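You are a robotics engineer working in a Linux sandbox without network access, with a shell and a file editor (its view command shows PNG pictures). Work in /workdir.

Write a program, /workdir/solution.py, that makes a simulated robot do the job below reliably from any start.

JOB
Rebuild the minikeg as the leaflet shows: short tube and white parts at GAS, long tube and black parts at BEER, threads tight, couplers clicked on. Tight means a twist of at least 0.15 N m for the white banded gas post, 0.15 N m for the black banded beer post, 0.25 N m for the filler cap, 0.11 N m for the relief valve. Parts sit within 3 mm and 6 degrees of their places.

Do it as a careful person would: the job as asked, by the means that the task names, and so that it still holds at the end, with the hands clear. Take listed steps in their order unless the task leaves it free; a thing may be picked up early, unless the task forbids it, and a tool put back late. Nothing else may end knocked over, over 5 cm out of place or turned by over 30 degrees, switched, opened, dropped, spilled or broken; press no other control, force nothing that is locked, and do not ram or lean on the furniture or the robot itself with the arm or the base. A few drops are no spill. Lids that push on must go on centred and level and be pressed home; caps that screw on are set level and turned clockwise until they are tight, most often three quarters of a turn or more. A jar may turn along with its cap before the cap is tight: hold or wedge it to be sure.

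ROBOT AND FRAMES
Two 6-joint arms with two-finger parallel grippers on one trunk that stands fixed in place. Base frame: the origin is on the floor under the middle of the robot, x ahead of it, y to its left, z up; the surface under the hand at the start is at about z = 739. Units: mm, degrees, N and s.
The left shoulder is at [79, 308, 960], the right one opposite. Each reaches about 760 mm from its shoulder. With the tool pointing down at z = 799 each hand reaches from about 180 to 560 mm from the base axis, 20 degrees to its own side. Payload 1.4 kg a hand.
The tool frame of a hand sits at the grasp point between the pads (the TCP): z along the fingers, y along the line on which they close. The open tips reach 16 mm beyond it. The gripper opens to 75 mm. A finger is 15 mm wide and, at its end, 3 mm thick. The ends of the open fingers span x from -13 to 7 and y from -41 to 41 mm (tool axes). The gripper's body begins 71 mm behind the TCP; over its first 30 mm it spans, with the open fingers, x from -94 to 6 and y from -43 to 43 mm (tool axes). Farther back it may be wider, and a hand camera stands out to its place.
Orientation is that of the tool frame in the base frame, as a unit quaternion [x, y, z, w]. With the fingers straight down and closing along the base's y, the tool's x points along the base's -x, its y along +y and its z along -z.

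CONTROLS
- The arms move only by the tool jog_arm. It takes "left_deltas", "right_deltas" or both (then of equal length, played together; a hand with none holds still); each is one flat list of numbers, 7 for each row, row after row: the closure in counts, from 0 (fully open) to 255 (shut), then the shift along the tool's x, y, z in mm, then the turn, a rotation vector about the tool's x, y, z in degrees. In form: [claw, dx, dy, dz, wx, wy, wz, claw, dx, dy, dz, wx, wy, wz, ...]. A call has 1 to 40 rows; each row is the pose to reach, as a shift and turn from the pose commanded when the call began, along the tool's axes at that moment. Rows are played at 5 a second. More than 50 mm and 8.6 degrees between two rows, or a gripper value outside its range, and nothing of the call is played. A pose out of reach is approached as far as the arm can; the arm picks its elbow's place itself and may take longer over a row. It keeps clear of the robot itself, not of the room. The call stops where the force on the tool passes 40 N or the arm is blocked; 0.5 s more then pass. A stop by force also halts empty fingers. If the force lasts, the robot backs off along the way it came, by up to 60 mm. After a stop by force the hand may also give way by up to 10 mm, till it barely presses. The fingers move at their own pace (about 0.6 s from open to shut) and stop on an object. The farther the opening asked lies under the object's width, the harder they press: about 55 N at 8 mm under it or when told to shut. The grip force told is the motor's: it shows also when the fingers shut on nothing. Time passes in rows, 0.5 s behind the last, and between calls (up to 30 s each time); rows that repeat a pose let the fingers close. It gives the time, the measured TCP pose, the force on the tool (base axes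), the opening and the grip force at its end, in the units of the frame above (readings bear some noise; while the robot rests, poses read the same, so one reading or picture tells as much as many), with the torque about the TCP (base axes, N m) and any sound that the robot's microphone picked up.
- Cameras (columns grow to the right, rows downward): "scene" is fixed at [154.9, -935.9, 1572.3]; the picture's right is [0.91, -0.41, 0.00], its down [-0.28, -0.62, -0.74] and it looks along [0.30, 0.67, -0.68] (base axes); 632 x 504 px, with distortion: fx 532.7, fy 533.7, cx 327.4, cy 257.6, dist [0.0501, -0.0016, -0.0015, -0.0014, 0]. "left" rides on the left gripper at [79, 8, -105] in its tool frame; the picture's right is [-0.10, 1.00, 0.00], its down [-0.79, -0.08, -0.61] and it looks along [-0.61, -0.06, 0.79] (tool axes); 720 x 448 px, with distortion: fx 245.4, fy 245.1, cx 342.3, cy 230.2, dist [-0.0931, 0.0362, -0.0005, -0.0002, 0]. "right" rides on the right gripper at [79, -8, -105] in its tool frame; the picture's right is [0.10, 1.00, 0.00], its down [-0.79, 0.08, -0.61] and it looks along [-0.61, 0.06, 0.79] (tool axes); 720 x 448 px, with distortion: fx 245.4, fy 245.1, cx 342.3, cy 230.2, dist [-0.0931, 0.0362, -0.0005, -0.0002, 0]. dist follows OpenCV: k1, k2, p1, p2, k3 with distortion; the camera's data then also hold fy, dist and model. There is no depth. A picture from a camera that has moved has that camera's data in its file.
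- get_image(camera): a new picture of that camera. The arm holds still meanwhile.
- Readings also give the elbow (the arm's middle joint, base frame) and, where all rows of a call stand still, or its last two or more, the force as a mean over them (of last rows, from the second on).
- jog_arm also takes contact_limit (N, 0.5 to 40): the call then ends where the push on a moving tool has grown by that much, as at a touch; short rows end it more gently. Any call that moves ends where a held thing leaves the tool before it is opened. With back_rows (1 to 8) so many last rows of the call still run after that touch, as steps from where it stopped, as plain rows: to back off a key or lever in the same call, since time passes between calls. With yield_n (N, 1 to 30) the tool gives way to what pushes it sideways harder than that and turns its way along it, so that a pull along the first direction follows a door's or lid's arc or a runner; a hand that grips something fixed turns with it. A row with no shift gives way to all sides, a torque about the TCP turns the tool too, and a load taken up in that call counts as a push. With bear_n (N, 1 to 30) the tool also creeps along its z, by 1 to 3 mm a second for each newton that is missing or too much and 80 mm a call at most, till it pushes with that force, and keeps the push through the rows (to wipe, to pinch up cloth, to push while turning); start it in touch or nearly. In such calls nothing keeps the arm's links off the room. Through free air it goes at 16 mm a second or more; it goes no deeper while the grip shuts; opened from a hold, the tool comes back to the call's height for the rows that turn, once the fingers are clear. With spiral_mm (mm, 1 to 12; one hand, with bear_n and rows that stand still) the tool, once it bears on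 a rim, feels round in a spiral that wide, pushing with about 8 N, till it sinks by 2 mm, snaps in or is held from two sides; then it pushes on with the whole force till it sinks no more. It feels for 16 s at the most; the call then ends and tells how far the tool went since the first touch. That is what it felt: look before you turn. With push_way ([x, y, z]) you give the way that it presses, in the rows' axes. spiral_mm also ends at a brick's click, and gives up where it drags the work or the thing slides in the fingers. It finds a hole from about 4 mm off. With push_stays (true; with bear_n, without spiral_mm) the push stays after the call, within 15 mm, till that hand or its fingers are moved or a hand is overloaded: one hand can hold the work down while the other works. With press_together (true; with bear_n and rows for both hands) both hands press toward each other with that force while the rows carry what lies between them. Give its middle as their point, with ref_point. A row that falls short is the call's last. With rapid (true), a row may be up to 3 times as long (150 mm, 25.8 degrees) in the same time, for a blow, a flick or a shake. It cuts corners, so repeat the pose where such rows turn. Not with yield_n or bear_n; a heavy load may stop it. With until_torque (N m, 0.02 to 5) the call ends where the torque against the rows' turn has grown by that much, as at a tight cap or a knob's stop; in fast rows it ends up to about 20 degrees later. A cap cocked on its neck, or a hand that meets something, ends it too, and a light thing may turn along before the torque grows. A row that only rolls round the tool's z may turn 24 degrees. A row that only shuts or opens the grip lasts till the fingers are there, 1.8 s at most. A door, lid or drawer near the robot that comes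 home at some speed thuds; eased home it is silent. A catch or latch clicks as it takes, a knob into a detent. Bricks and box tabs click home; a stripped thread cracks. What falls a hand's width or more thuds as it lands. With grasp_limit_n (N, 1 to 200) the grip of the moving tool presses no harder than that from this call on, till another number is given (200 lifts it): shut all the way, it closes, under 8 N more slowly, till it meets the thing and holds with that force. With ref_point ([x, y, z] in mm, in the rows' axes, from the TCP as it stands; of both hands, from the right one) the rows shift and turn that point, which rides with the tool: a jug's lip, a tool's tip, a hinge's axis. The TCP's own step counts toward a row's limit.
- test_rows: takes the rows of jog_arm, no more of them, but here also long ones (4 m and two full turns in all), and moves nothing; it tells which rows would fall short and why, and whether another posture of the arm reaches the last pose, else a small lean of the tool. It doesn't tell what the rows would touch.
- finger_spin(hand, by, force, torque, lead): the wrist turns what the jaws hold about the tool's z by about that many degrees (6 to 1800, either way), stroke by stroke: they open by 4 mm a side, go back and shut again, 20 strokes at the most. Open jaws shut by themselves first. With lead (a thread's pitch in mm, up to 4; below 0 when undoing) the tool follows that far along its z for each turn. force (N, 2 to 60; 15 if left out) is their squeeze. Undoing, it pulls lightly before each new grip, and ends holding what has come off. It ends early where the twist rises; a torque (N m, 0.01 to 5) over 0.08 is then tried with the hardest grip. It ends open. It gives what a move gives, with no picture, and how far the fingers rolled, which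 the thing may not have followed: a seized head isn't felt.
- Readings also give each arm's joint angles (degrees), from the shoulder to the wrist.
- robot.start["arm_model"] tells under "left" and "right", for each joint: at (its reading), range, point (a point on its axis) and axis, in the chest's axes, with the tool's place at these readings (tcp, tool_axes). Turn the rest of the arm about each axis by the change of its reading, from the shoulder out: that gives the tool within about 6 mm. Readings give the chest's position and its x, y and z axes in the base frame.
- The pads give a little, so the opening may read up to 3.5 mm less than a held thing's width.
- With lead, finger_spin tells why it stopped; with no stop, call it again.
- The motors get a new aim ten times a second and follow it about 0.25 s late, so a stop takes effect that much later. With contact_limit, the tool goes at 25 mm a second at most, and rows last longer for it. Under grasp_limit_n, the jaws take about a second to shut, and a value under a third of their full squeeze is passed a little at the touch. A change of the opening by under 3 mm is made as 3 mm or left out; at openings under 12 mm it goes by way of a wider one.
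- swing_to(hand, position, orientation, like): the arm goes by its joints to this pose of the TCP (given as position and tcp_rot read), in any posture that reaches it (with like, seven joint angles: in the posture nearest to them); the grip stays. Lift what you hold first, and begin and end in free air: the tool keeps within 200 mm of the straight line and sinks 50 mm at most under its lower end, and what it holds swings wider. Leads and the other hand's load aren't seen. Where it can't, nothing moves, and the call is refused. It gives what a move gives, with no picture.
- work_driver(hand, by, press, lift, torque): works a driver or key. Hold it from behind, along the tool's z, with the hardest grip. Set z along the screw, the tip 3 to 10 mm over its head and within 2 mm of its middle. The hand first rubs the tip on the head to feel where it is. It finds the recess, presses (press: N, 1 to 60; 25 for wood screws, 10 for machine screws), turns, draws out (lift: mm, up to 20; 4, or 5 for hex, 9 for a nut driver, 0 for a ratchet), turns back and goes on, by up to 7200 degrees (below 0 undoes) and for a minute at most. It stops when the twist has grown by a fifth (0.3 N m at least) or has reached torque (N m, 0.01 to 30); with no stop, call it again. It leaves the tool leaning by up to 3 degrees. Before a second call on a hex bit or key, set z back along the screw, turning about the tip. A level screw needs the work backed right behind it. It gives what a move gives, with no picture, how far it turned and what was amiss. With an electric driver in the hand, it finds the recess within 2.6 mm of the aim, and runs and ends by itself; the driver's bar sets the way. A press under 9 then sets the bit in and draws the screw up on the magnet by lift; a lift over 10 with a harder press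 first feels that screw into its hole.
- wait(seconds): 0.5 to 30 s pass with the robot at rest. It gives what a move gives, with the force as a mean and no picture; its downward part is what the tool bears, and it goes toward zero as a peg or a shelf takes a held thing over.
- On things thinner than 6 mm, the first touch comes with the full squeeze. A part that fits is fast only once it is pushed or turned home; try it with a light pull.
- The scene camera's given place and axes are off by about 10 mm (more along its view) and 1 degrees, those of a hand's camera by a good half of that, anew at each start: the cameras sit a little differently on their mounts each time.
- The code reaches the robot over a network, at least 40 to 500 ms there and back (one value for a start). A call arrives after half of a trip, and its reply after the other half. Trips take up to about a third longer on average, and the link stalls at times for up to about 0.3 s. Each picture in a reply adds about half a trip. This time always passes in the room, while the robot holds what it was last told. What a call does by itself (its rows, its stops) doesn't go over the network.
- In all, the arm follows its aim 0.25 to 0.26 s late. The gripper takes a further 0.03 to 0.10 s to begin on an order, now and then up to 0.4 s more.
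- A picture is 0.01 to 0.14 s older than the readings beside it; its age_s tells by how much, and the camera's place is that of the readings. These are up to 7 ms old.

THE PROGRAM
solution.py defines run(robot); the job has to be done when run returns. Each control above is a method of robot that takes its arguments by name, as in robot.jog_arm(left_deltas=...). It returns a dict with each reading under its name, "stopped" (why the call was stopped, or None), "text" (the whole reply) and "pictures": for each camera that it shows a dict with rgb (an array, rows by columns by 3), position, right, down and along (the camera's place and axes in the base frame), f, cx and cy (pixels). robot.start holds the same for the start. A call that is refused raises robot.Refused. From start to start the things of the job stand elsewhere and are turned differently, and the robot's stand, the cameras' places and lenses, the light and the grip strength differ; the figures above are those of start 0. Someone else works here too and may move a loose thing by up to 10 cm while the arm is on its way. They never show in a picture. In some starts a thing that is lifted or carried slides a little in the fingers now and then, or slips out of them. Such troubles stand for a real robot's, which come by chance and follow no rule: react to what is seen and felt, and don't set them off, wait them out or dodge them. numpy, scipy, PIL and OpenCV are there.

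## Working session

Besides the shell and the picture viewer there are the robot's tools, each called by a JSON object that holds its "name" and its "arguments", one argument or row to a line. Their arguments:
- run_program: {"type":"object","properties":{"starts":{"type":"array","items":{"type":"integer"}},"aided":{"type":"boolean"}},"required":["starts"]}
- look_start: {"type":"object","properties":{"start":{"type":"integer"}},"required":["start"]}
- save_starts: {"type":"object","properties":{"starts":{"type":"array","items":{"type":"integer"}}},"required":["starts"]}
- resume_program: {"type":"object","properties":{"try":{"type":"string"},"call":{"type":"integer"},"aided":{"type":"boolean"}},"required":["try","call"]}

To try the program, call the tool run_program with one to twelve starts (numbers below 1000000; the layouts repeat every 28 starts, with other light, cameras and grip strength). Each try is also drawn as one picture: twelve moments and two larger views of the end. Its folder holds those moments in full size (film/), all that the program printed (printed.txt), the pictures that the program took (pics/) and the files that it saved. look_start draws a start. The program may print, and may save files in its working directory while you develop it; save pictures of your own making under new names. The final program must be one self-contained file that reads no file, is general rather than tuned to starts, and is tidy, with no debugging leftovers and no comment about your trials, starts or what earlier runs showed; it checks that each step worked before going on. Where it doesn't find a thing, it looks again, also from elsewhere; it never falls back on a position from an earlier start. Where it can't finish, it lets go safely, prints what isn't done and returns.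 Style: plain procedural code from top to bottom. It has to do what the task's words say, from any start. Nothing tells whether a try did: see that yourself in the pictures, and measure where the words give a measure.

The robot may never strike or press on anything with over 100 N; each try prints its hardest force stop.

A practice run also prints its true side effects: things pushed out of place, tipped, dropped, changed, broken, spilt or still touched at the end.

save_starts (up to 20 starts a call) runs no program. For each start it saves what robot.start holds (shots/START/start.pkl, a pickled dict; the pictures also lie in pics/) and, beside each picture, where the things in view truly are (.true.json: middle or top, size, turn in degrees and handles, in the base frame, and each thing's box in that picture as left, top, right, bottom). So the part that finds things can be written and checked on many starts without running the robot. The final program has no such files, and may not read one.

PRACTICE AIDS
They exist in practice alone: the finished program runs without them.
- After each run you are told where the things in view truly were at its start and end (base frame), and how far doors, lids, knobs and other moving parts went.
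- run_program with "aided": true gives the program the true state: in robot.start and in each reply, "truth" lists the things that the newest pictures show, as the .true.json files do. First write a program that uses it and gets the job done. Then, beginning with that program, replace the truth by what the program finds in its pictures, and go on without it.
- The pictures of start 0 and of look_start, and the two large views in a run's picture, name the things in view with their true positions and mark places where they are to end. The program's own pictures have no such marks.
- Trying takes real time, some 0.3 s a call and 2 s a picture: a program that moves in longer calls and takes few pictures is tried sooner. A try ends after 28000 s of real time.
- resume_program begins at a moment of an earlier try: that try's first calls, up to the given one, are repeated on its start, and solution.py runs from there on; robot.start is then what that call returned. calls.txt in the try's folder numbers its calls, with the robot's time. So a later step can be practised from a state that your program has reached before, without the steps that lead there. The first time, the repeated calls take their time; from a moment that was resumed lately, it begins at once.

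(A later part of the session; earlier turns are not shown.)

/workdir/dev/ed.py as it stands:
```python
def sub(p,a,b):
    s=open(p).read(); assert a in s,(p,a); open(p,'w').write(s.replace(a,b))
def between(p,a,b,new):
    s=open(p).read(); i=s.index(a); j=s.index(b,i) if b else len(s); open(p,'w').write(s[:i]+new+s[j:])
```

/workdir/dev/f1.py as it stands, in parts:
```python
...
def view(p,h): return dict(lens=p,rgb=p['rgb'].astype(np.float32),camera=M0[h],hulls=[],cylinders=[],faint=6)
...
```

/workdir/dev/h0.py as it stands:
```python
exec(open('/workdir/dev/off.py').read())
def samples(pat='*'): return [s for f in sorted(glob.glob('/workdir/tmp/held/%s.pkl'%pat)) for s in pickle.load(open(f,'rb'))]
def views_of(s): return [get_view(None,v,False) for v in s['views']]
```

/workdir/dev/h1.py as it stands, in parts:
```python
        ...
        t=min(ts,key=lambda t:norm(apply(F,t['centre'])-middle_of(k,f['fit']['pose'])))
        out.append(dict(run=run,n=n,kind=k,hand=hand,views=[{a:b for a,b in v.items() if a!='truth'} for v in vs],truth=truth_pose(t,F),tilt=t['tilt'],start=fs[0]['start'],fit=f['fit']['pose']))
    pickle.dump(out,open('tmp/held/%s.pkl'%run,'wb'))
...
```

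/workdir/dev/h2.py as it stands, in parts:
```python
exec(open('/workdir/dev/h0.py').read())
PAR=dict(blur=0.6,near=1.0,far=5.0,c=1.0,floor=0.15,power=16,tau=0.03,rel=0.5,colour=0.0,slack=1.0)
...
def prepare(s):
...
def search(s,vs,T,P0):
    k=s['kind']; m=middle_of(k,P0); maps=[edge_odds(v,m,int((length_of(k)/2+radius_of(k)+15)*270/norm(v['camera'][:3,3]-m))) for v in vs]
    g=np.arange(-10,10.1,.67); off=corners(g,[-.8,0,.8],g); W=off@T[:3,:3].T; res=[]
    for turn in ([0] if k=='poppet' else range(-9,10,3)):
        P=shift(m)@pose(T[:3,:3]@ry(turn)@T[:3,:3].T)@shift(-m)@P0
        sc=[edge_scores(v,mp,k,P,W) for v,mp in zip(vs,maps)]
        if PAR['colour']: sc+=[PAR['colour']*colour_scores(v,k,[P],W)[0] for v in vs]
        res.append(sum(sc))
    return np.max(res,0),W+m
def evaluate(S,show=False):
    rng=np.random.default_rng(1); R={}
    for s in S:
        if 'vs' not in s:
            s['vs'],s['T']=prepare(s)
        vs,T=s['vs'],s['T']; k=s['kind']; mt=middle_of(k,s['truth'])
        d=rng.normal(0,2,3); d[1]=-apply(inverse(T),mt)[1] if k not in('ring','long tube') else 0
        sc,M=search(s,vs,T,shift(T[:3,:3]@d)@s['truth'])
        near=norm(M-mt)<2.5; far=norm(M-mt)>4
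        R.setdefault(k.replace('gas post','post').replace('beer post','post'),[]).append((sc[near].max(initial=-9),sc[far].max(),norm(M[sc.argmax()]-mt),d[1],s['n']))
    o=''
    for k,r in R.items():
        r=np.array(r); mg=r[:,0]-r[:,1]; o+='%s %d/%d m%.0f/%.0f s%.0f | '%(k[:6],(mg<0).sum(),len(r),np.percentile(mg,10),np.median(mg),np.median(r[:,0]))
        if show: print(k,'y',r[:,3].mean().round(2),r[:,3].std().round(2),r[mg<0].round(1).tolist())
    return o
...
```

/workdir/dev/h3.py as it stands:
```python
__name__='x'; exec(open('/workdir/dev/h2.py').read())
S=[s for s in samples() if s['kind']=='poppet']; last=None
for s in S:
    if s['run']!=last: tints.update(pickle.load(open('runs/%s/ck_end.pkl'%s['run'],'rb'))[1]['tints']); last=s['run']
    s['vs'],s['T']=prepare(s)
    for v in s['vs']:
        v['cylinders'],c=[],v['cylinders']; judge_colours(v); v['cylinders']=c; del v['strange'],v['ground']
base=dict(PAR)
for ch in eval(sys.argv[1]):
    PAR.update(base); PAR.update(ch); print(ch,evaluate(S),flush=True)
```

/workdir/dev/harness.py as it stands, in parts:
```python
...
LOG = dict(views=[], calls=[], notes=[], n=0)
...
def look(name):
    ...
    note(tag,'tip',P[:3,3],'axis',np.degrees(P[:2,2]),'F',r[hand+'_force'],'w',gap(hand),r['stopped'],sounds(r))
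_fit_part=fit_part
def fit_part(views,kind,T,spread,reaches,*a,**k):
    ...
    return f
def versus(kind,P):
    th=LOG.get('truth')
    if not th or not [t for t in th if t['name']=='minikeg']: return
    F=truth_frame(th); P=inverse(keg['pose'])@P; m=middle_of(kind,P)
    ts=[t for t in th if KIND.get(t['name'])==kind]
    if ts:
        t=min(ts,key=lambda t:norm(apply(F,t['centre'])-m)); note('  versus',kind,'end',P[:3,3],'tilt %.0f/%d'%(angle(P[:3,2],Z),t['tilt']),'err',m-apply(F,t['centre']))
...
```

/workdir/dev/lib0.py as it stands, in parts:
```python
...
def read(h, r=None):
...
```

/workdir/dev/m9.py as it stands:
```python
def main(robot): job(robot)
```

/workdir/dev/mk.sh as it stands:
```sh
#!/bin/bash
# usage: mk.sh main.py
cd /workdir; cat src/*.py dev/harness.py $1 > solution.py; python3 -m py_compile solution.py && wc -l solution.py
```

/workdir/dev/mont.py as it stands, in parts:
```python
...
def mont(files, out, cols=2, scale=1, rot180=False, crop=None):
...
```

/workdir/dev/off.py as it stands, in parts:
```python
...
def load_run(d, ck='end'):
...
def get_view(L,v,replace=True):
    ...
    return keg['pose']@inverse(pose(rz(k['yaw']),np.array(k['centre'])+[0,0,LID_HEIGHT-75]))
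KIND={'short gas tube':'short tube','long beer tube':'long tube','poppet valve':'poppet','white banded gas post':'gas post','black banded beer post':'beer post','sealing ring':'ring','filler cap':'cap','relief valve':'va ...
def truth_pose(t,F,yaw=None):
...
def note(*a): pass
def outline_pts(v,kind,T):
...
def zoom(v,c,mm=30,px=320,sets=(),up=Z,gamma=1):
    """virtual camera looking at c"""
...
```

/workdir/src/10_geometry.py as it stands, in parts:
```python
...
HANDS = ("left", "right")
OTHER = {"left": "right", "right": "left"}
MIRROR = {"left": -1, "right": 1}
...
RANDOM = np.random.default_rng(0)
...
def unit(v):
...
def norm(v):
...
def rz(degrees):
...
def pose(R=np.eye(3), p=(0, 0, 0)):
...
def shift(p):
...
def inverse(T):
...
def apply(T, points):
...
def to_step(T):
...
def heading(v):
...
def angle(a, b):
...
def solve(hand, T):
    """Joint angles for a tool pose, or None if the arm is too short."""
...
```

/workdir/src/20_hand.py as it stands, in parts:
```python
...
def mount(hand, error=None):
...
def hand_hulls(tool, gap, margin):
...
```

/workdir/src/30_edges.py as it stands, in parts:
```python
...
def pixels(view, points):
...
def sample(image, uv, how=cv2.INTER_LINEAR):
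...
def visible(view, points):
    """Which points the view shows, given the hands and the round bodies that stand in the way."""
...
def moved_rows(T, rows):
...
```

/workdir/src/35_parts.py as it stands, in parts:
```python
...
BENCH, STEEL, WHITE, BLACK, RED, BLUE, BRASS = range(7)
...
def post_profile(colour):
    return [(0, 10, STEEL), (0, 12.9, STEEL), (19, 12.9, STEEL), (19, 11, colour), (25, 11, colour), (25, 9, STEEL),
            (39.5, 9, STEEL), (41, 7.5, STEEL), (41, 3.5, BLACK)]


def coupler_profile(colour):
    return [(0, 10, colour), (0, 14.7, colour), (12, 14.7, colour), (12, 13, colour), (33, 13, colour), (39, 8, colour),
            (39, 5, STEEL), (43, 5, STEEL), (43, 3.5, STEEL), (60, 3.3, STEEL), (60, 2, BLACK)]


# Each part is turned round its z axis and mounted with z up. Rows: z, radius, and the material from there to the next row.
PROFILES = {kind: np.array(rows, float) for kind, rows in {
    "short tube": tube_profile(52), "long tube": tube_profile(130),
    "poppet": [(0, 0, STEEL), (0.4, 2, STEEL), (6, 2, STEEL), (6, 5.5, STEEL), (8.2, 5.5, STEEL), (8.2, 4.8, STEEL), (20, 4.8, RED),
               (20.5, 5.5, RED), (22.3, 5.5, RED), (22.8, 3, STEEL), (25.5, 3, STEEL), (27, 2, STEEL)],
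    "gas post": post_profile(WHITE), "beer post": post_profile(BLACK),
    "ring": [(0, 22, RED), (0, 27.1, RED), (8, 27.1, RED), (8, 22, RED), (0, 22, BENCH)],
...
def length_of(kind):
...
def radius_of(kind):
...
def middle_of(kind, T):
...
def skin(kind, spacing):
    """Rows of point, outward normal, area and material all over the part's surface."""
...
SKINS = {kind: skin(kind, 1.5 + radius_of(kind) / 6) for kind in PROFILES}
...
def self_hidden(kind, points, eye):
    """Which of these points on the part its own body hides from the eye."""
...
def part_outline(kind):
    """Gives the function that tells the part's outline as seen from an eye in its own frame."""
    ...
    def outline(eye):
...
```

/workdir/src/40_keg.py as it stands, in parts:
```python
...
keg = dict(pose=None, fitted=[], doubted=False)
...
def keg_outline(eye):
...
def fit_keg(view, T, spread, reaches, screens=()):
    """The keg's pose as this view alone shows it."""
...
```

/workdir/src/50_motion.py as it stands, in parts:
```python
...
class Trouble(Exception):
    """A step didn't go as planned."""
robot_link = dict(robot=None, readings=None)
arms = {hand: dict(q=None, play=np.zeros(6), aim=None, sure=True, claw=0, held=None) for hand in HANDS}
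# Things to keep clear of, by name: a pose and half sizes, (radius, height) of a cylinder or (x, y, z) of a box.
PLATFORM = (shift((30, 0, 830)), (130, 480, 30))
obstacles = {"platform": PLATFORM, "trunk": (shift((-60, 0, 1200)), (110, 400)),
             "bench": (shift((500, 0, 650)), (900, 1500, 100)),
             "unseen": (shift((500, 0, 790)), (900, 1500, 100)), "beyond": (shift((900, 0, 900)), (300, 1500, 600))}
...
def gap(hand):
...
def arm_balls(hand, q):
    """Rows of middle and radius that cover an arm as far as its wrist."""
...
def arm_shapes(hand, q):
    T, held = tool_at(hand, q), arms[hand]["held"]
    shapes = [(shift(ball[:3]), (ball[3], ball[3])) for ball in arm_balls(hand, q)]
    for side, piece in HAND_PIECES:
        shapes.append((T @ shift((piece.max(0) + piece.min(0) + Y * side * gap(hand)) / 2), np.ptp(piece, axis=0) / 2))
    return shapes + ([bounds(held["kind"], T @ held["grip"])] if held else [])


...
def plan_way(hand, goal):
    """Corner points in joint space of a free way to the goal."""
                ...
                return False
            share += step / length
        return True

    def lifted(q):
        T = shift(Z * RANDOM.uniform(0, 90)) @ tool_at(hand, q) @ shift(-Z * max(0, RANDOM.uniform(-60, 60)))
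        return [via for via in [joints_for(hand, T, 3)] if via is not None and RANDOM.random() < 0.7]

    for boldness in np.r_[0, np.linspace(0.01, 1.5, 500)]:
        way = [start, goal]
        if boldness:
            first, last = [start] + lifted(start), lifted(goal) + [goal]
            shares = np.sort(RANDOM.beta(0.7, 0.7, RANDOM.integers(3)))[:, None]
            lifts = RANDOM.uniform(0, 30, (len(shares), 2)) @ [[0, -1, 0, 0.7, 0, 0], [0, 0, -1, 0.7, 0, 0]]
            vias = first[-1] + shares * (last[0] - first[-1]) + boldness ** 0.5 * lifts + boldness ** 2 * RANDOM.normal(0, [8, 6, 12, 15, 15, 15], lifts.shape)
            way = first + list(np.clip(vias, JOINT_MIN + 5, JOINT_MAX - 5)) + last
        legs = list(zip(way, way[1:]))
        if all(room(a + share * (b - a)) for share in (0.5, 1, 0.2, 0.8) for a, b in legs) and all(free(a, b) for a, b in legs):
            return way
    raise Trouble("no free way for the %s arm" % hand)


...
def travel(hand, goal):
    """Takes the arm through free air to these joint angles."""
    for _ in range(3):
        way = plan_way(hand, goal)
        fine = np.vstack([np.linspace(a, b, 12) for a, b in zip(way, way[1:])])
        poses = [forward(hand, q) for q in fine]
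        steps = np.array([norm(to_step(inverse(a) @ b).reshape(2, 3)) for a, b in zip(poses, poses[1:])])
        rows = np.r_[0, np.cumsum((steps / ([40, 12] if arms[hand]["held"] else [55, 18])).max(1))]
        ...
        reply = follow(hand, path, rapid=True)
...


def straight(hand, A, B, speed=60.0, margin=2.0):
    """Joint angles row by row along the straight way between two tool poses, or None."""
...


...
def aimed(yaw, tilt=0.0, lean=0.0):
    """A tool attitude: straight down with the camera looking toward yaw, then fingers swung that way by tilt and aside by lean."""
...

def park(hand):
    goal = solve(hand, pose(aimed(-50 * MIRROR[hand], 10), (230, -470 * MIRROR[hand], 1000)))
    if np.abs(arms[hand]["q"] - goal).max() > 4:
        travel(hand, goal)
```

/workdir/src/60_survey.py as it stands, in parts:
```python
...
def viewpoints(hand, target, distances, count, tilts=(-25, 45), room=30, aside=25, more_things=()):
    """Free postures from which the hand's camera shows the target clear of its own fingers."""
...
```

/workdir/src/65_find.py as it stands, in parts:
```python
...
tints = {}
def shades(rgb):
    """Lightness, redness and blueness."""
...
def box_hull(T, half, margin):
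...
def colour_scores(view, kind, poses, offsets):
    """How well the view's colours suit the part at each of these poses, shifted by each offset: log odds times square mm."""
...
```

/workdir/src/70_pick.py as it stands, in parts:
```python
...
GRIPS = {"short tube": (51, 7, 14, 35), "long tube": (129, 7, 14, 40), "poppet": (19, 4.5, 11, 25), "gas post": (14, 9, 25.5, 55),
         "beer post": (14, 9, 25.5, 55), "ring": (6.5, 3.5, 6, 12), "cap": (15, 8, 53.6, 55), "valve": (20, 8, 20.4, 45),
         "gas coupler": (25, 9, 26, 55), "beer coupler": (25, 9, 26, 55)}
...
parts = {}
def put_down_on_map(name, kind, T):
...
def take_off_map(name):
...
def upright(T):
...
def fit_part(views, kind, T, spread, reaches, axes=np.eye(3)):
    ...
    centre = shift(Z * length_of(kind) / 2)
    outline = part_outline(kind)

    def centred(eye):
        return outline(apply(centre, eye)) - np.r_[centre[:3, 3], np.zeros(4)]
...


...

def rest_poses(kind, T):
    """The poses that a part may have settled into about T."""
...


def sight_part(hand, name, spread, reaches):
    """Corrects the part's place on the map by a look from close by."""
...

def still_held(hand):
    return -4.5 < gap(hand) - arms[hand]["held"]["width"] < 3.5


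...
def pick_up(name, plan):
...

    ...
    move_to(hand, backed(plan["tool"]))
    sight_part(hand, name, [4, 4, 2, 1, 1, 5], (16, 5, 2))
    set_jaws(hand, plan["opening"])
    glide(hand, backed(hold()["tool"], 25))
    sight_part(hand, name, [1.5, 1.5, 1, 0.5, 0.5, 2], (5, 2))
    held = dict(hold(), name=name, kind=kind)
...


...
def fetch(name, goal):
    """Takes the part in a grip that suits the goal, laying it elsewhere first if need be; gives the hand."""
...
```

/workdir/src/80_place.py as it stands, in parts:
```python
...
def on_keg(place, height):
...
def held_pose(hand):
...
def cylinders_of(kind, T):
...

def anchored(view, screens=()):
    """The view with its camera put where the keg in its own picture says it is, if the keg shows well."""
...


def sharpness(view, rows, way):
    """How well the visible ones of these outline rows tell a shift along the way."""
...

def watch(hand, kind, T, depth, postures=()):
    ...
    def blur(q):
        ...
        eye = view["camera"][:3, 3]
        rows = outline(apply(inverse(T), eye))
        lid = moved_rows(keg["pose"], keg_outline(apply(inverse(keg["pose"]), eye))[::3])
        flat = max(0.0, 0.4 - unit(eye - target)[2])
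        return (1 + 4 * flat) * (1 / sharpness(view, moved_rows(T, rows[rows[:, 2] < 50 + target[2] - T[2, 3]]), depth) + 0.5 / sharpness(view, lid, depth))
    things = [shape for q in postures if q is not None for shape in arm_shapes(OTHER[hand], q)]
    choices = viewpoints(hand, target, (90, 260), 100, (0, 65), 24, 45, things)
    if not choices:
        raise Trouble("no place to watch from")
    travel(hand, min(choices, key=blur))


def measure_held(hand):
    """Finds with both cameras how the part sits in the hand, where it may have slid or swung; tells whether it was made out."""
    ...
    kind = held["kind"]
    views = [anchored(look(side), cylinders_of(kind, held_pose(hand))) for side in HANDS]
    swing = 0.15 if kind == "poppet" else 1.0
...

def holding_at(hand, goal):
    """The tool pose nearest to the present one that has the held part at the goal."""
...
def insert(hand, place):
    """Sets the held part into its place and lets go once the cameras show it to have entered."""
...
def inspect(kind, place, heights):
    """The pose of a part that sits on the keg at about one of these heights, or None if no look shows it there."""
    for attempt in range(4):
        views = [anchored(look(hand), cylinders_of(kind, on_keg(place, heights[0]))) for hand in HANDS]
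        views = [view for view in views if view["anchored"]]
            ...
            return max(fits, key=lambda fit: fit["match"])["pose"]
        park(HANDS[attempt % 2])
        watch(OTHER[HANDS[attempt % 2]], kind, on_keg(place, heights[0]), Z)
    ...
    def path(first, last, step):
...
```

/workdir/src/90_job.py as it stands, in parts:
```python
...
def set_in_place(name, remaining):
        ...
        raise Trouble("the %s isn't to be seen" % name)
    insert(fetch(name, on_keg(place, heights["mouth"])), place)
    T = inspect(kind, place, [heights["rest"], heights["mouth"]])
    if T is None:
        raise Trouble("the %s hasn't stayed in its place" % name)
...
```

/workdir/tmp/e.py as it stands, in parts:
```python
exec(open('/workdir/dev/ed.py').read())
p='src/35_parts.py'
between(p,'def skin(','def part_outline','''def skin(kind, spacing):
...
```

```bash
cd /workdir && export OMP_NUM_THREADS=1; python3 - <<'E'
import sys; sys.path.insert(0,'dev')
from ed import *
sub('dev/h2.py',"colour_scores(v,k,[P],W)[0]","hue_scores(v,k,P,W)")
sub('dev/h2.py',"OUT={","""HUES={RED:(0,1,0.6),BLUE:(0,-0.3,1),BRASS:(0,-0.8,-0.8)}
def hue_scores(view,kind,T,offsets):
    rows,eye=SK[kind],apply(inverse(T),view['camera'][:3,3])
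    rows=rows[np.isin(rows[:,7],list(HUES))]
    pts=apply(T,rows[:,:3])
    w=np.maximum(rows[:,3:6]@unit(eye),0)*rows[:,6]*visible(view,pts)*~self_hidden(kind,rows[:,:3],eye)
    if not (w>0).any(): return np.zeros(len(offsets))
    sh=shades(sample(view['rgb'],pixels(view,pts[w>0,None]+offsets)))-tints[view['name']][0]
    h=np.array([HUES[m] for m in rows[w>0,7]])
    return w[w>0]@np.tanh(np.maximum((sh*h[:,None]).sum(2)-0.08,0)/PAR['slack']/0.2)
SK={k:skin(k,0.6+radius_of(k)/8) for k in PROFILES}
OUT={""")
sub('dev/h2.py',"        vs,T=s['vs'],s['T'];","        tints.update(s['tints'])\n        vs,T=s['vs'],s['T'];")
sub('dev/h1.py',"out.append(dict(","out.append(dict(tints=dict(tints),")
between('dev/h3.py','for s in S:','base=','')
E
python3 dev/h1.py 033_start3 033_start5 033_start8 >/dev/null; python3 dev/h3.py "[dict(colour=.3),dict(colour=1),dict(colour=3),dict(colour=1,floor=.3),dict(colour=1,slack=2)]"; cat > dev/h4.py <<'E'
__name__='x'; exec(open('/workdir/dev/h2.py').read())
PAR.update(eval(sys.argv[1])); ims=[]; E=[]
for s in samples():
    if s['kind']!='poppet': continue
    vs,T=prepare(s); tints.update(s['tints']); sc,M=search(s,vs,T,s['truth']); mt=middle_of('poppet',s['truth']); d=M[sc.argmax()]-mt; E.append(d)
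    if norm(d)>2.5:
        print(s['n'],d,s['tilt'],end='; ')
        for v in vs: ims.append(zoom(v,mt,20,400,[outline_pts(v,'poppet',s['truth'])[::2],outline_pts(v,'poppet',shift(d)@s['truth'])[::2]],gamma=.8)[:,100:300].copy())
print(np.median(E,0),np.median(np.abs(E),0))
mont(ims[:16],'tmp/a.png',8)
E
python3 dev/h4.py "dict(colour=1,floor=.25)"
```

```text
{'colour': 0.3} poppet 7/42 m-2/8 s17 | 
{'colour': 1} poppet 5/42 m-0/9 s41 | 
{'colour': 3} poppet 8/42 m-4/9 s110 | 
{'colour': 1, 'floor': 0.3} poppet 6/42 m-1/6 s31 | 
{'colour': 1, 'slack': 2} poppet 6/42 m-0/9 s34 | 
153 [ 4.68 -5.69 -3.67] 1; 158 [ 5.7  -5.67 -4.73] 1; 169 [-5.31  6.34  2.24] 1; 207 [ 2.68  3.91 -7.4 ] 1; 148 [ 3.8  -4.92 -2.65] 1; 332 [ 3.73 -2.57 -3.67] 0; 251 [4.46 6.17 0.46] 21; [ 0.04  0.01 -0.24] [0.6  0.48 0.62]
```

View /workdir/tmp/a.png

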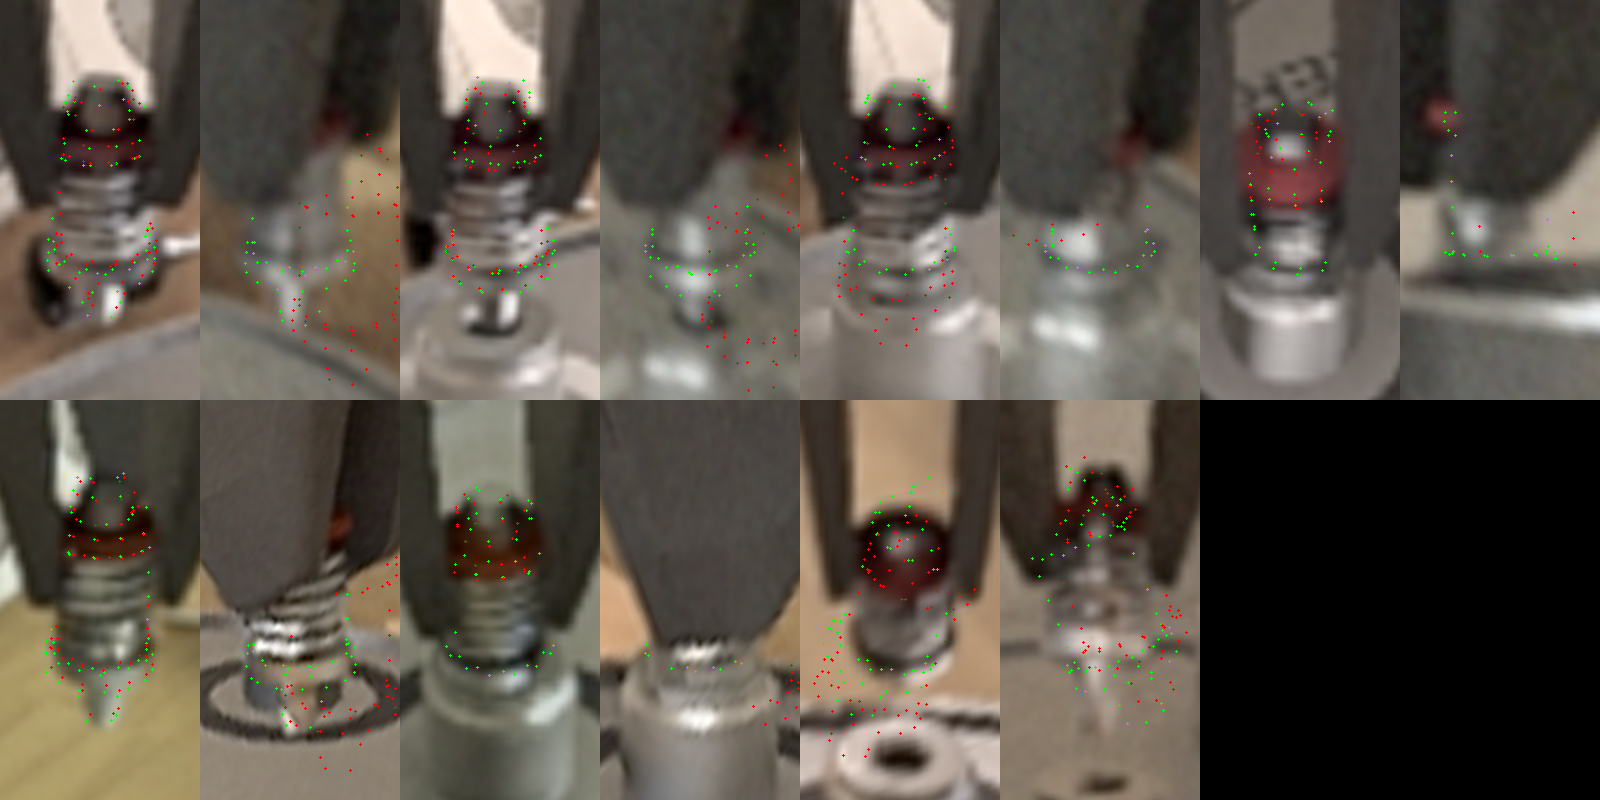

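```bash
cd /workdir && export OMP_NUM_THREADS=1; cat > src/68_close.py <<'E'


# ---------------------------------------------------------------- measuring a part from close by

# Weights of lightness, redness and blueness that single out each strongly coloured material.
HUES = {RED: (0, 1, 0.6), BLUE: (0, -0.3, 1), BRASS: (0, -0.8, -0.8)}
FINE_SKINS = {kind: skin(kind, 0.8 + radius_of(kind) / 8) for kind in PROFILES}


def edge_odds(view, centre, reach):
    """The view with the log odds that an outline runs through each pixel about the centre, stacked for eight directions."""
    half = int(min(reach * view["lens"]["f"] / apply(inverse(view["camera"]), centre)[2].clip(1), 160))
    first, grid = np.rint(pixels(view, centre)) - half, np.mgrid[:2 * half, :2 * half].T
    image = cv2.GaussianBlur(sample(view["rgb"], first + grid), (0, 0), 0.55)
    grey = image.mean(2, keepdims=True)
    gy, gx = np.gradient(np.dstack([grey, 1.3 * (image - grey)]), axis=(0, 1))
    a, b = (gx * gx - gy * gy).sum(2), 2 * (gx * gy).sum(2)
    power, way = np.hypot(a, b), np.arctan2(b, a) / 2
    across = np.dstack([np.cos(way), np.sin(way)])
    crest = (power > sample(power, grid + across)) & (power >= sample(power, grid - across))
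    edges = crest * power / (power + (1.5 + 0.025 * grey[..., 0]) ** 2 + 0.5 * cv2.GaussianBlur(power, (0, 0), 3))
    layers = [np.float32(2.5 * edges * np.cos(way - k * np.pi / 8) ** 16) for k in range(8)]
    layers = [np.log((cv2.GaussianBlur(each, (0, 0), 1) + 0.15) / (cv2.GaussianBlur(each, (0, 0), 5) + 0.19)) for each in layers]
    return dict(view, edges=np.vstack([np.pad(each[1:-1, 1:-1], 1) for each in layers]), first=first)


def pose_scores(view, kind, T, poses):
    """How well the view's edges and hues suit the part at each of these poses near T."""
    eye, size = apply(inverse(T), view["camera"][:3, 3]), view["edges"].shape[1]

    def placed(points):
        return pixels(view, points @ poses[:, :3, :3].transpose(0, 2, 1) + poses[:, None, :3, 3])
    scores, rows = np.zeros(len(poses)), part_outline(kind)(eye)
    rows = rows[visible(view, apply(T, rows[:, :3]))]
    if len(rows):
        along = pixels(view, apply(T, rows[:, :3] + rows[:, 3:6])) - pixels(view, apply(T, rows[:, :3]))
        way = np.rint(np.arctan2(along[:, 0], -along[:, 1]) * 8 / np.pi) % 8
        odds = sample(view["edges"], np.clip(placed(rows[:, :3]) - view["first"], 0, size - 1) + np.outer(way, [0, size]))
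        scores += odds @ np.minimum(norm(along) * (0.4 + radius_of(kind) / 50), 1)
    rows = FINE_SKINS[kind]
    rows = rows[np.isin(rows[:, 7], list(HUES)) & (rows[:, 3:6] @ eye > 0)]
    rows = rows[visible(view, apply(T, rows[:, :3])) & ~self_hidden(kind, rows[:, :3], eye)]
    if len(rows):
        hues = ((shades(sample(view["rgb"], placed(rows[:, :3]))) - tints[view["name"]][0]) * [HUES[each] for each in rows[:, 7]]).sum(2)
        scores += np.tanh(np.maximum(hues - 0.08, 0) / 0.3) @ (rows[:, 3:6] @ unit(eye) * rows[:, 6]) * 4 / radius_of(kind)
    return scores


def search_part(views, kind, T, spread, pivot=None):
    """The part's likeliest pose about T and its score; spread is the usual miss along the pivot's axes in mm and round them in degrees."""
    pivot = shift(middle_of(kind, T)) if pivot is None else pivot
    views = [edge_odds(view, middle_of(kind, T), length_of(kind) / 2 + radius_of(kind) + 25) for view in views]
    spread = np.asarray(spread, float)
    fine = np.minimum(np.repeat([1, 100 / (length_of(kind) + radius_of(kind))], 3), spread)
    steps, best = np.zeros((1, 6)), T
    for count, width in ((3000, None), (900, 1.0), (500, 0.7), (400, 0.45), (300, 0.3), (300, 0.2), (200, 0.1)):
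        noise = RANDOM.normal(size=(count, 6)) * (fine * width if width else spread * RANDOM.uniform(0.5, 2.5, (count, 1)))
        steps = np.vstack([steps, steps[RANDOM.integers(len(steps), size=count)] + noise])
        moves = np.tile(np.eye(4), (len(steps), 1, 1))
        moves[:, :3, :3], moves[:, :3, 3] = Rotation.from_rotvec(steps[:, 3:], degrees=True).as_matrix(), steps[:, :3]
        poses = pivot @ moves @ inverse(pivot) @ T
        scores = sum(pose_scores(view, kind, best, poses) for view in views)
        order = np.argsort(2.5 * np.log1p((steps / (spread + 1e-6)) ** 2).sum(1) - scores)
        steps, best = steps[order[:count // 100]], poses[order[0]]
    return best, sum(pose_scores(view, kind, best, best[None]) for view in views).item()
E
cat > dev/h5.py <<'E'
exec(open('/workdir/dev/h0.py').read())
def prepare(s):
    vs=views_of(s); hand=s['hand']; own=vs[HANDS.index(hand)]; tints.update(s['tints'])
    T=own['cam']@inverse(mount(hand))
    for v in vs:
        v['camera']=v['cam']
        v['hulls']=hand_hulls(T,own['gap'][hand],0.5)[:-2]+(hand_hulls(v['cam']@inverse(mount(v['name'])),v['gap'][v['name']],.5)[:-2] if v is not own else [])
    return vs,T
rng=np.random.default_rng(1); R={}; t=time.time(); S=[s for s in samples(sys.argv[1]) if len(sys.argv)<3 or sys.argv[2] in s['kind']]
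for s in S:
    if s['tilt']>4: continue
    vs,T=prepare(s); k=s['kind']; mt=middle_of(k,s['truth'])
    d=rng.normal(0,2,3); d[1]=-apply(inverse(T),mt)[1] if k not in('ring','long tube') else 0
    P0=shift(mt+T[:3,:3]@d-Z*length_of(k)/2); piv=pose(T[:3,:3],apply(P0,Z*GRIPS[k][0]))
    P,sc=search_part(vs,k,P0,[2.5,.5,2.5,1,4,1],piv)
    P2,sc2=search_part(vs,k,P0,[2.5,.5,2.5,1,4,1],piv)
    _,ab=search_part(vs,k,shift(T[:3,1]*(25+2*radius_of(k)))@P0,[2.5,.5,2.5,1,4,1],shift(T[:3,1]*(25+2*radius_of(k)))@piv)
    e=middle_of(k,P)-mt
    R.setdefault(k,[]).append((norm(e[:2]),e[2],angle(P[:3,2],Z)-s['tilt'],norm((P-P2)[:2,3]),sc,ab,s['n']))
for k,r in R.items():
    r=np.array(r); print(k,len(r),'med',np.median(r[:,:6],0).round(1),'max',np.abs(r[:,[0,1,2,3,5]]).max(0).round(1),'min sc %.0f'%r[:,4].min(),r[(r[:,0]>2)|(abs(r[:,1])>2.5),6].astype(int))
print((time.time()-t)/len(S)/3)
E
python3 dev/h5.py '*'
```

```text
short tube 10 med [  0.8  -0.1  -0.5   0.1  47.3 -15.6] max [ 1.1  0.9  1.7  0.2 30.3] min sc 29 []
long tube 9 med [  0.6   0.8   0.3   0.1 104.4 -22.4] max [ 1.1  1.3  0.4  0.2 54. ] min sc 93 []
poppet 40 med [  0.5  -0.   -0.1   0.1  32.7 -27.7] max [ 2.6  3.  13.2  3.  45.8] min sc 13 [332 239]
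gas post 5 med [  0.6  -0.4  -0.6   0.1  89.6 -56.2] max [ 1.5  0.6  0.8  0.2 64.6] min sc 69 []
beer post 6 med [  0.7   0.1  -0.    0.2 108.4 -74.3] max [ 1.2  0.5  0.9  0.3 96.5] min sc 92 []
ring 6 med [  0.9  -0.4  -0.4   0.1 367.  -55.2] max [ 1.   1.1  1.1  0.1 69.1] min sc 341 []
cap 6 med [  0.6  -0.3   0.1   0.1 107.2 -44.1] max [ 1.5  0.9  0.6  0.1 75.8] min sc 89 []
valve 6 med [  0.5  -0.2  -0.5   0.1 251.5 -40.3] max [ 0.8  0.5  1.7  0.2 54.4] min sc 198 []
gas coupler 2 med [  1.8   1.    0.6   0.1  93.4 -66.6] max [ 2.1  1.5  1.5  0.1 69.3] min sc 93 [696]
beer coupler 3 med [  0.4  -0.4  -1.2   0.1  76.7 -62.2] max [ 0.6  0.4  1.7  0.4 67.5] min sc 71 []
0.18017240851914804
```

```bash
cd /workdir && export OMP_NUM_THREADS=1; python3 - <<'E'
import sys; sys.path.insert(0,'dev')
from ed import *
sub('src/68_close.py','((3000, None), (900, 1.0)','((5000, None), (1500, 1.0)')
between('src/35_parts.py','def coupler_profile','# Each part is turned','''def coupler_profile(colour):
    return [(0, 10, colour), (0, 14.8, colour), (11.5, 14.8, colour), (11.5, 13.3, colour), (31, 13.3, colour), (39, 9, colour),
            (39, 4, STEEL), (42.5, 4, STEEL), (43.5, 6, STEEL), (44.5, 4, STEEL), (59, 3.9, STEEL), (59, 0, STEEL)]


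''')
sub('src/35_parts.py','(19, 11, colour), (25, 11, colour), (25, 9, STEEL)','(19, 11, colour), (25, 11, STEEL), (25, 9, STEEL)')
p='src/70_pick.py'
between(p,'def rest_poses','def still_held','''def sight_part(hand, name, miss):
    """Corrects the part's place on the map, which may be off by about this many mm, by a look from close by."""
    kind, T, view = parts[name]["kind"], parts[name]["pose"], look(hand)
    view["hulls"] += [box_hull(*obstacles[thing], 0.0) for thing in ("platform", "block", "rack")]
    spread = [miss, miss, 1, 1, 1, 0] if upright(T) else [miss, miss, 1, 0, 4 if "post" in kind else 1, 50 * miss / length_of(kind)]
    pivot = pose(rz(heading(T[:3, 2])), middle_of(kind, T))
    found, score = max([search_part([view], kind, T, spread, pivot) for _ in range(3)], key=lambda entry: entry[1])
    note("pick fit", name, score, to_step(inverse(pivot) @ found @ inverse(T) @ pivot))
    if score < SEEN:
        take_off_map(name)
        raise Trouble("the %s isn't where it was" % name)
    middle = middle_of(kind, found)
    sight, lift = unit(middle - view["camera"][:3, 3]), middle[2] - pivot[2, 3]
    put_down_on_map(name, kind, shift(-sight * lift * sight[2] / (sight[2] ** 2 + 0.15)) @ found)


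''')
sub(p,'sight_part(hand, name, [4, 4, 2, 1, 1, 5], (16, 5, 2))','sight_part(hand, name, 4.5)')
sub(p,'sight_part(hand, name, [1.5, 1.5, 1, 0.5, 0.5, 2], (5, 2))','sight_part(hand, name, 2.0)')
sub('src/68_close.py','FINE_SKINS =','# The least score at which a part counts as seen.\nSEEN = 5.0\nFINE_SKINS =')
p='src/80_place.py'
between(p,'def anchored','def sharpness','''def look_with_both(screens):
    """Views of both hands, each hand put where the keg in its own picture says it is, if the keg shows well there."""
    views = [look(hand) for hand in HANDS]
    for view in views:
        fit = fit_keg(view, keg["pose"], [1.5, 1.5, 1.5, 0.3, 0.3, 0.5], (6, 2, 1.5), screens)
        if fit["match"] < 0.6:
            fit = max(fit, fit_keg(view, keg["pose"], [3, 3, 3, 0.5, 0.5, 1], (16, 6, 2, 1.5), screens), key=lambda fit: fit["match"])
        note("  anchor", view["name"], fit["match"], fit["points"], to_step(inverse(keg["pose"]) @ fit["pose"]))
        view["anchored"] = fit["match"] > 0.5 and fit["points"] > 50
        if view["anchored"]:
            view["camera"] = keg["pose"] @ inverse(fit["pose"]) @ view["camera"]
        view["tool"] = view["camera"] @ inverse(mount(view["name"]))
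    hulls = [hand_hulls(view["tool"], gap(view["name"]), 0.5) for view in views]
    return [dict(view, hulls=own[:-2] + other) for view, own, other in zip(views, hulls, hulls[::-1])]


''')
between(p,'''    views = [anchored(look(side), cylinders_of(kind, held_pose(hand)))''','def holding_at','''    views = look_with_both(cylinders_of(kind, held_pose(hand)))
    seen_tool = views[HANDS.index(hand)]["tool"]
    guess, pivot = seen_tool @ held.get("seen grip", held["grip"]), seen_tool @ shift(held["pad"])
    found, score = max([search_part(views, kind, guess, [2, 0.5, 2, 0.8, 3, 0.8], pivot) for _ in range(3)], key=lambda entry: entry[1])
    note("held fit", score, to_step(inverse(pivot) @ found @ inverse(guess) @ pivot))
    seen = score > SEEN and any(view["anchored"] for view in views)
    if seen:
        held.update({"grip": inverse(T) @ found, "seen grip": inverse(seen_tool) @ found})
    versus(kind, found)
    return seen


''')
between(p,'''        views = [anchored(look(hand), cylinders_of(kind, on_keg''','        park(HANDS[attempt % 2])','''        views = [view for view in look_with_both(cylinders_of(kind, on_keg(place, heights[0]))) if view["anchored"]]
        fits = [search_part(views, kind, on_keg(place, height), [0.6, 0.6, 1.5, 2, 2, 0]) for height in heights if views]
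        note("inspect", kind, *["%.0f/%.1f" % (f[1], f[0][2, 3] - keg["pose"][2, 3]) for f in fits])
        found, score = max(fits, key=lambda entry: entry[1], default=(None, 0))
        if score > SEEN:
            versus(kind, found)
            return found
''')
between(p,'''        rows = outline(apply(inverse(T), eye))
''','def measure_held','''        rows = outline(apply(inverse(T), eye))
        rows = rows[rows[:, 2] < 50 + target[2] - T[2, 3]]
        coloured = visible(view, marks).mean() if len(marks) else 0
        lid = moved_rows(keg["pose"], keg_outline(apply(inverse(keg["pose"]), eye))[::3])
        flat = max(0.0, 0.35 - unit(eye - target)[2])
        return (1 + 6 * flat) * (1 / sharpness(view, moved_rows(T, rows), depth) / (1 + 2 * coloured) + 0.5 / sharpness(view, lid, depth))
    things = [shape for q in postures if q is not None for shape in arm_shapes(OTHER[hand], q)]
    travel_to_any(hand, sorted(viewpoints(hand, target, (90, 260), 120, (-10, 65), 16, 45, things), key=blur))


''')
sub(p,'''    outline = part_outline(kind)

    def blur''','''    outline, marks = part_outline(kind), apply(T, SKINS[kind][np.isin(SKINS[kind][:, 7], list(HUES)), :3])

    def blur''')
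p='src/50_motion.py'
sub(p,'''    shapes = [(shift(ball[:3]), (ball[3], ball[3])) for ball in arm_balls(hand, q)]''','''    shapes = [(shift(ball[:3]), (ball[3] + ARM_MARGIN, ball[3] + ARM_MARGIN)) for ball in arm_balls(hand, q)]''')
sub(p,'np.ptp(piece, axis=0) / 2))','np.ptp(piece, axis=0) / 2 + ARM_MARGIN))')
sub(p,'obstacles = {"platform"','ARM_MARGIN = 12.0\nobstacles = {"platform"')
sub(p,'''def straight(''','''def travel_to_any(hand, goals):
    """Takes the arm to one of the first of these postures that it can get to."""
    for index in (0, 1, 2, 4, 7, 11, 17, 25, 40):
        try:
            if index < len(goals):
                return travel(hand, goals[index])
        except Trouble:
            note("  no way to", index)
            continue
    raise Trouble("the %s arm finds no place to look from" % hand)


def straight(''')
between(p,'def park','','''def park(hand):
    """Takes the arm to its own side; the other arm goes first if it is in the way."""
    goals = {side: solve(side, pose(aimed(-50 * MIRROR[side], 10), (230, -470 * MIRROR[side], 1000))) for side in HANDS}
    if np.abs(arms[hand]["q"] - goals[hand]).max() > 4:
        try:
            travel(hand, goals[hand])
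        except Trouble:
            note("  park both")
            for side in (OTHER[hand], hand):
                travel(side, goals[side])
''')
sub(p,'''    for boldness in np.r_[0, np.linspace(0.01, 1.5, 500)]:
        way = [start, goal]
        if boldness:
            first, last = [start] + lifted(start), lifted(goal) + [goal]
''','''    for boldness in np.r_[0, np.linspace(0.01, 1.5, 500)]:
        way = [start, goal]
        if boldness:
            way_back = arms[hand]["way"][-2::-1][:RANDOM.integers(1, 6)] if RANDOM.random() < 0.3 * boldness else []
            first, last = [start] + (way_back or lifted(start)), lifted(goal) + [goal]
''')
sub(p,'claw=0, held=None)','claw=0, held=None, way=[])')
sub(p,'''        way = plan_way(hand, goal)
''','''        way = arms[hand]["way"] = plan_way(hand, goal)
''')
p='src/90_job.py'
sub(p,'''    insert(fetch(name, on_keg(place, heights["mouth"])), place)
    T = inspect(kind, place, [heights["rest"], heights["mouth"]])
''','''    hand = fetch(name, on_keg(place, heights["mouth"]))
    insert(hand, place)
    T = inspect(kind, place, [heights["rest"], heights["mouth"]])
''')
p='dev/harness.py'
between(p,'_fit_part=','def versus','''_search_part=search_part
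def search_part(views,kind,T,spread,pivot=None):
    f=_search_part(views,kind,T,spread,pivot)
    LOG.setdefault('fits',[]).append(dict(n=LOG['n'],views=[(v['n'],v['camera']) for v in views],kind=kind,start=T,spread=spread,pivot=pivot,fit=dict(pose=f[0],match=f[1])))
    return f
''')
E
cat > dev/h6.py <<'E'
exec(open('/workdir/dev/off.py').read())
R={}
for run in sys.argv[1:]:
    L=load_run(run); V={v['n']:v for v in L['views']}
    for n in sorted({f['n'] for f in L['fits'] if len(f['views'])==1 and f['spread'][0]==4}):
        fs=[f for f in L['fits'] if f['n']==n]; f=max(fs,key=lambda f:f['fit']['match']); k=f['kind']; T=fs[0]['start']
        v=get_view(L,n,False); v["hulls"] += [box_hull(*obstacles[t], 0.0) for t in ("platform", "block", "rack")]; miss=4.5
        spread = [miss, miss, 1, 1, 1, 0] if upright(T) else [miss, miss, 1, 0, 4 if "post" in k else 1, 50 * miss / length_of(k)]
        pv = pose(rz(heading(T[:3, 2])), middle_of(k, T)); D=shift(v['camera'][:3,0]*(45+2*radius_of(k)))
        r=[search_part([v],k,T,spread,pv) for _ in range(2)]; ab=search_part([v],k,D@T,spread,D@pv)[1]
        R.setdefault(k,[]).append('%.0f,%.0f/%.0f(%.1f z%.0f)'%(r[0][1],r[1][1],ab,norm(pixels(v,middle_of(k,r[0][0]))-pixels(v,middle_of(k,f['fit']['pose']))),middle_of(k,r[0][0])[2]-pv[2,3]))
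for k in R: print(k,*R[k])
E
python3 dev/h6.py 033_start3 033_start5 033_start8; python3 dev/h5.py '*' coupler
```

```text
short tube 24,24/-13(0.3 z-0) 39,39/-15(0.4 z0) 33,33/-10(0.3 z-0)
long tube 43,43/-29(0.4 z-0) 55,55/-25(0.5 z-0) 51,51/-3(0.5 z0)
poppet 50,50/-10(0.1 z-0) 78,78/-13(0.2 z-0) 42,42/2(0.2 z-0) 63,63/-12(7.6 z0) 38,38/-15(0.1 z0) 64,64/-14(0.2 z-0) 46,46/-13(0.3 z-0) 35,35/-15(0.9 z-0)
gas post 36,35/-21(0.9 z-1) 63,62/-30(0.2 z-4) 46,46/-17(0.6 z-1) 66,66/-24(0.2 z-0) 35,35/-27(1.6 z-5) 56,56/-27(0.0 z-1) 58,58/-27(0.1 z-1) 66,67/-34(0.1 z-0) 67,66/-35(0.0 z-0) 60,61/-25(0.0 z-1) 61,61/-24(0.2 z-0)
beer post -34,-34/-28(8.3 z-0) 66,66/-25(0.1 z-2) 53,53/-35(0.1 z0)
ring 238,238/-22(0.0 z-0) 248,248/-40(0.1 z1)
cap 73,73/-38(0.2 z-2) 69,69/-27(0.2 z-1)
valve 102,102/-20(0.3 z-0) 123,124/-9(0.3 z-1)
gas coupler 57,58/-29(0.7 z-0)
beer coupler 61,60/-28(0.9 z-1)
gas coupler 2 med [  2.    1.1  -0.5   0.1  69.6 -50.9] max [ 2.3  1.3  0.6  0.1 52.2] min sc 68 [696]
beer coupler 3 med [  0.3   0.1  -1.4   0.1  49.9 -47.4] max [ 0.9  0.3  1.6  0.1 67.9] min sc 48 []
0.21325451987130303
```

```bash
cd /workdir && export OMP_NUM_THREADS=1; python3 - <<'E'
import sys; sys.path.insert(0,'dev')
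from ed import *
between('src/35_parts.py','def coupler_profile','# Each part is turned','''def coupler_profile(colour):
    return [(0, 10, colour), (0, 14.7, colour), (12, 14.7, colour), (12, 13, colour), (32, 13, colour), (39, 8.5, colour),
            (39, 5, STEEL), (43.5, 5, STEEL), (43.5, 3.7, STEEL), (59, 3.7, STEEL), (59, 0, STEEL)]


''')
s=open('dev/h5.py').read(); i=s.index('def prepare'); j=s.index('rng=')
open('dev/h0.py','a').write(s[i:j]); open('dev/h5.py','w').write(s[:i]+s[j:])
E
python3 dev/h5.py '*' coupler; dev/mk.sh dev/m9.py
```

```text
gas coupler 2 med [  2.    1.4   1.9   0.1  87.5 -58.7] max [ 2.3  1.8  2.8  0.1 63.6] min sc 86 [696]
beer coupler 3 med [  0.3   0.   -1.3   0.1  51.7 -63.9] max [ 0.7  0.4  1.7  0.2 70.2] min sc 49 []
0.20694461322966076
2208 solution.py
```

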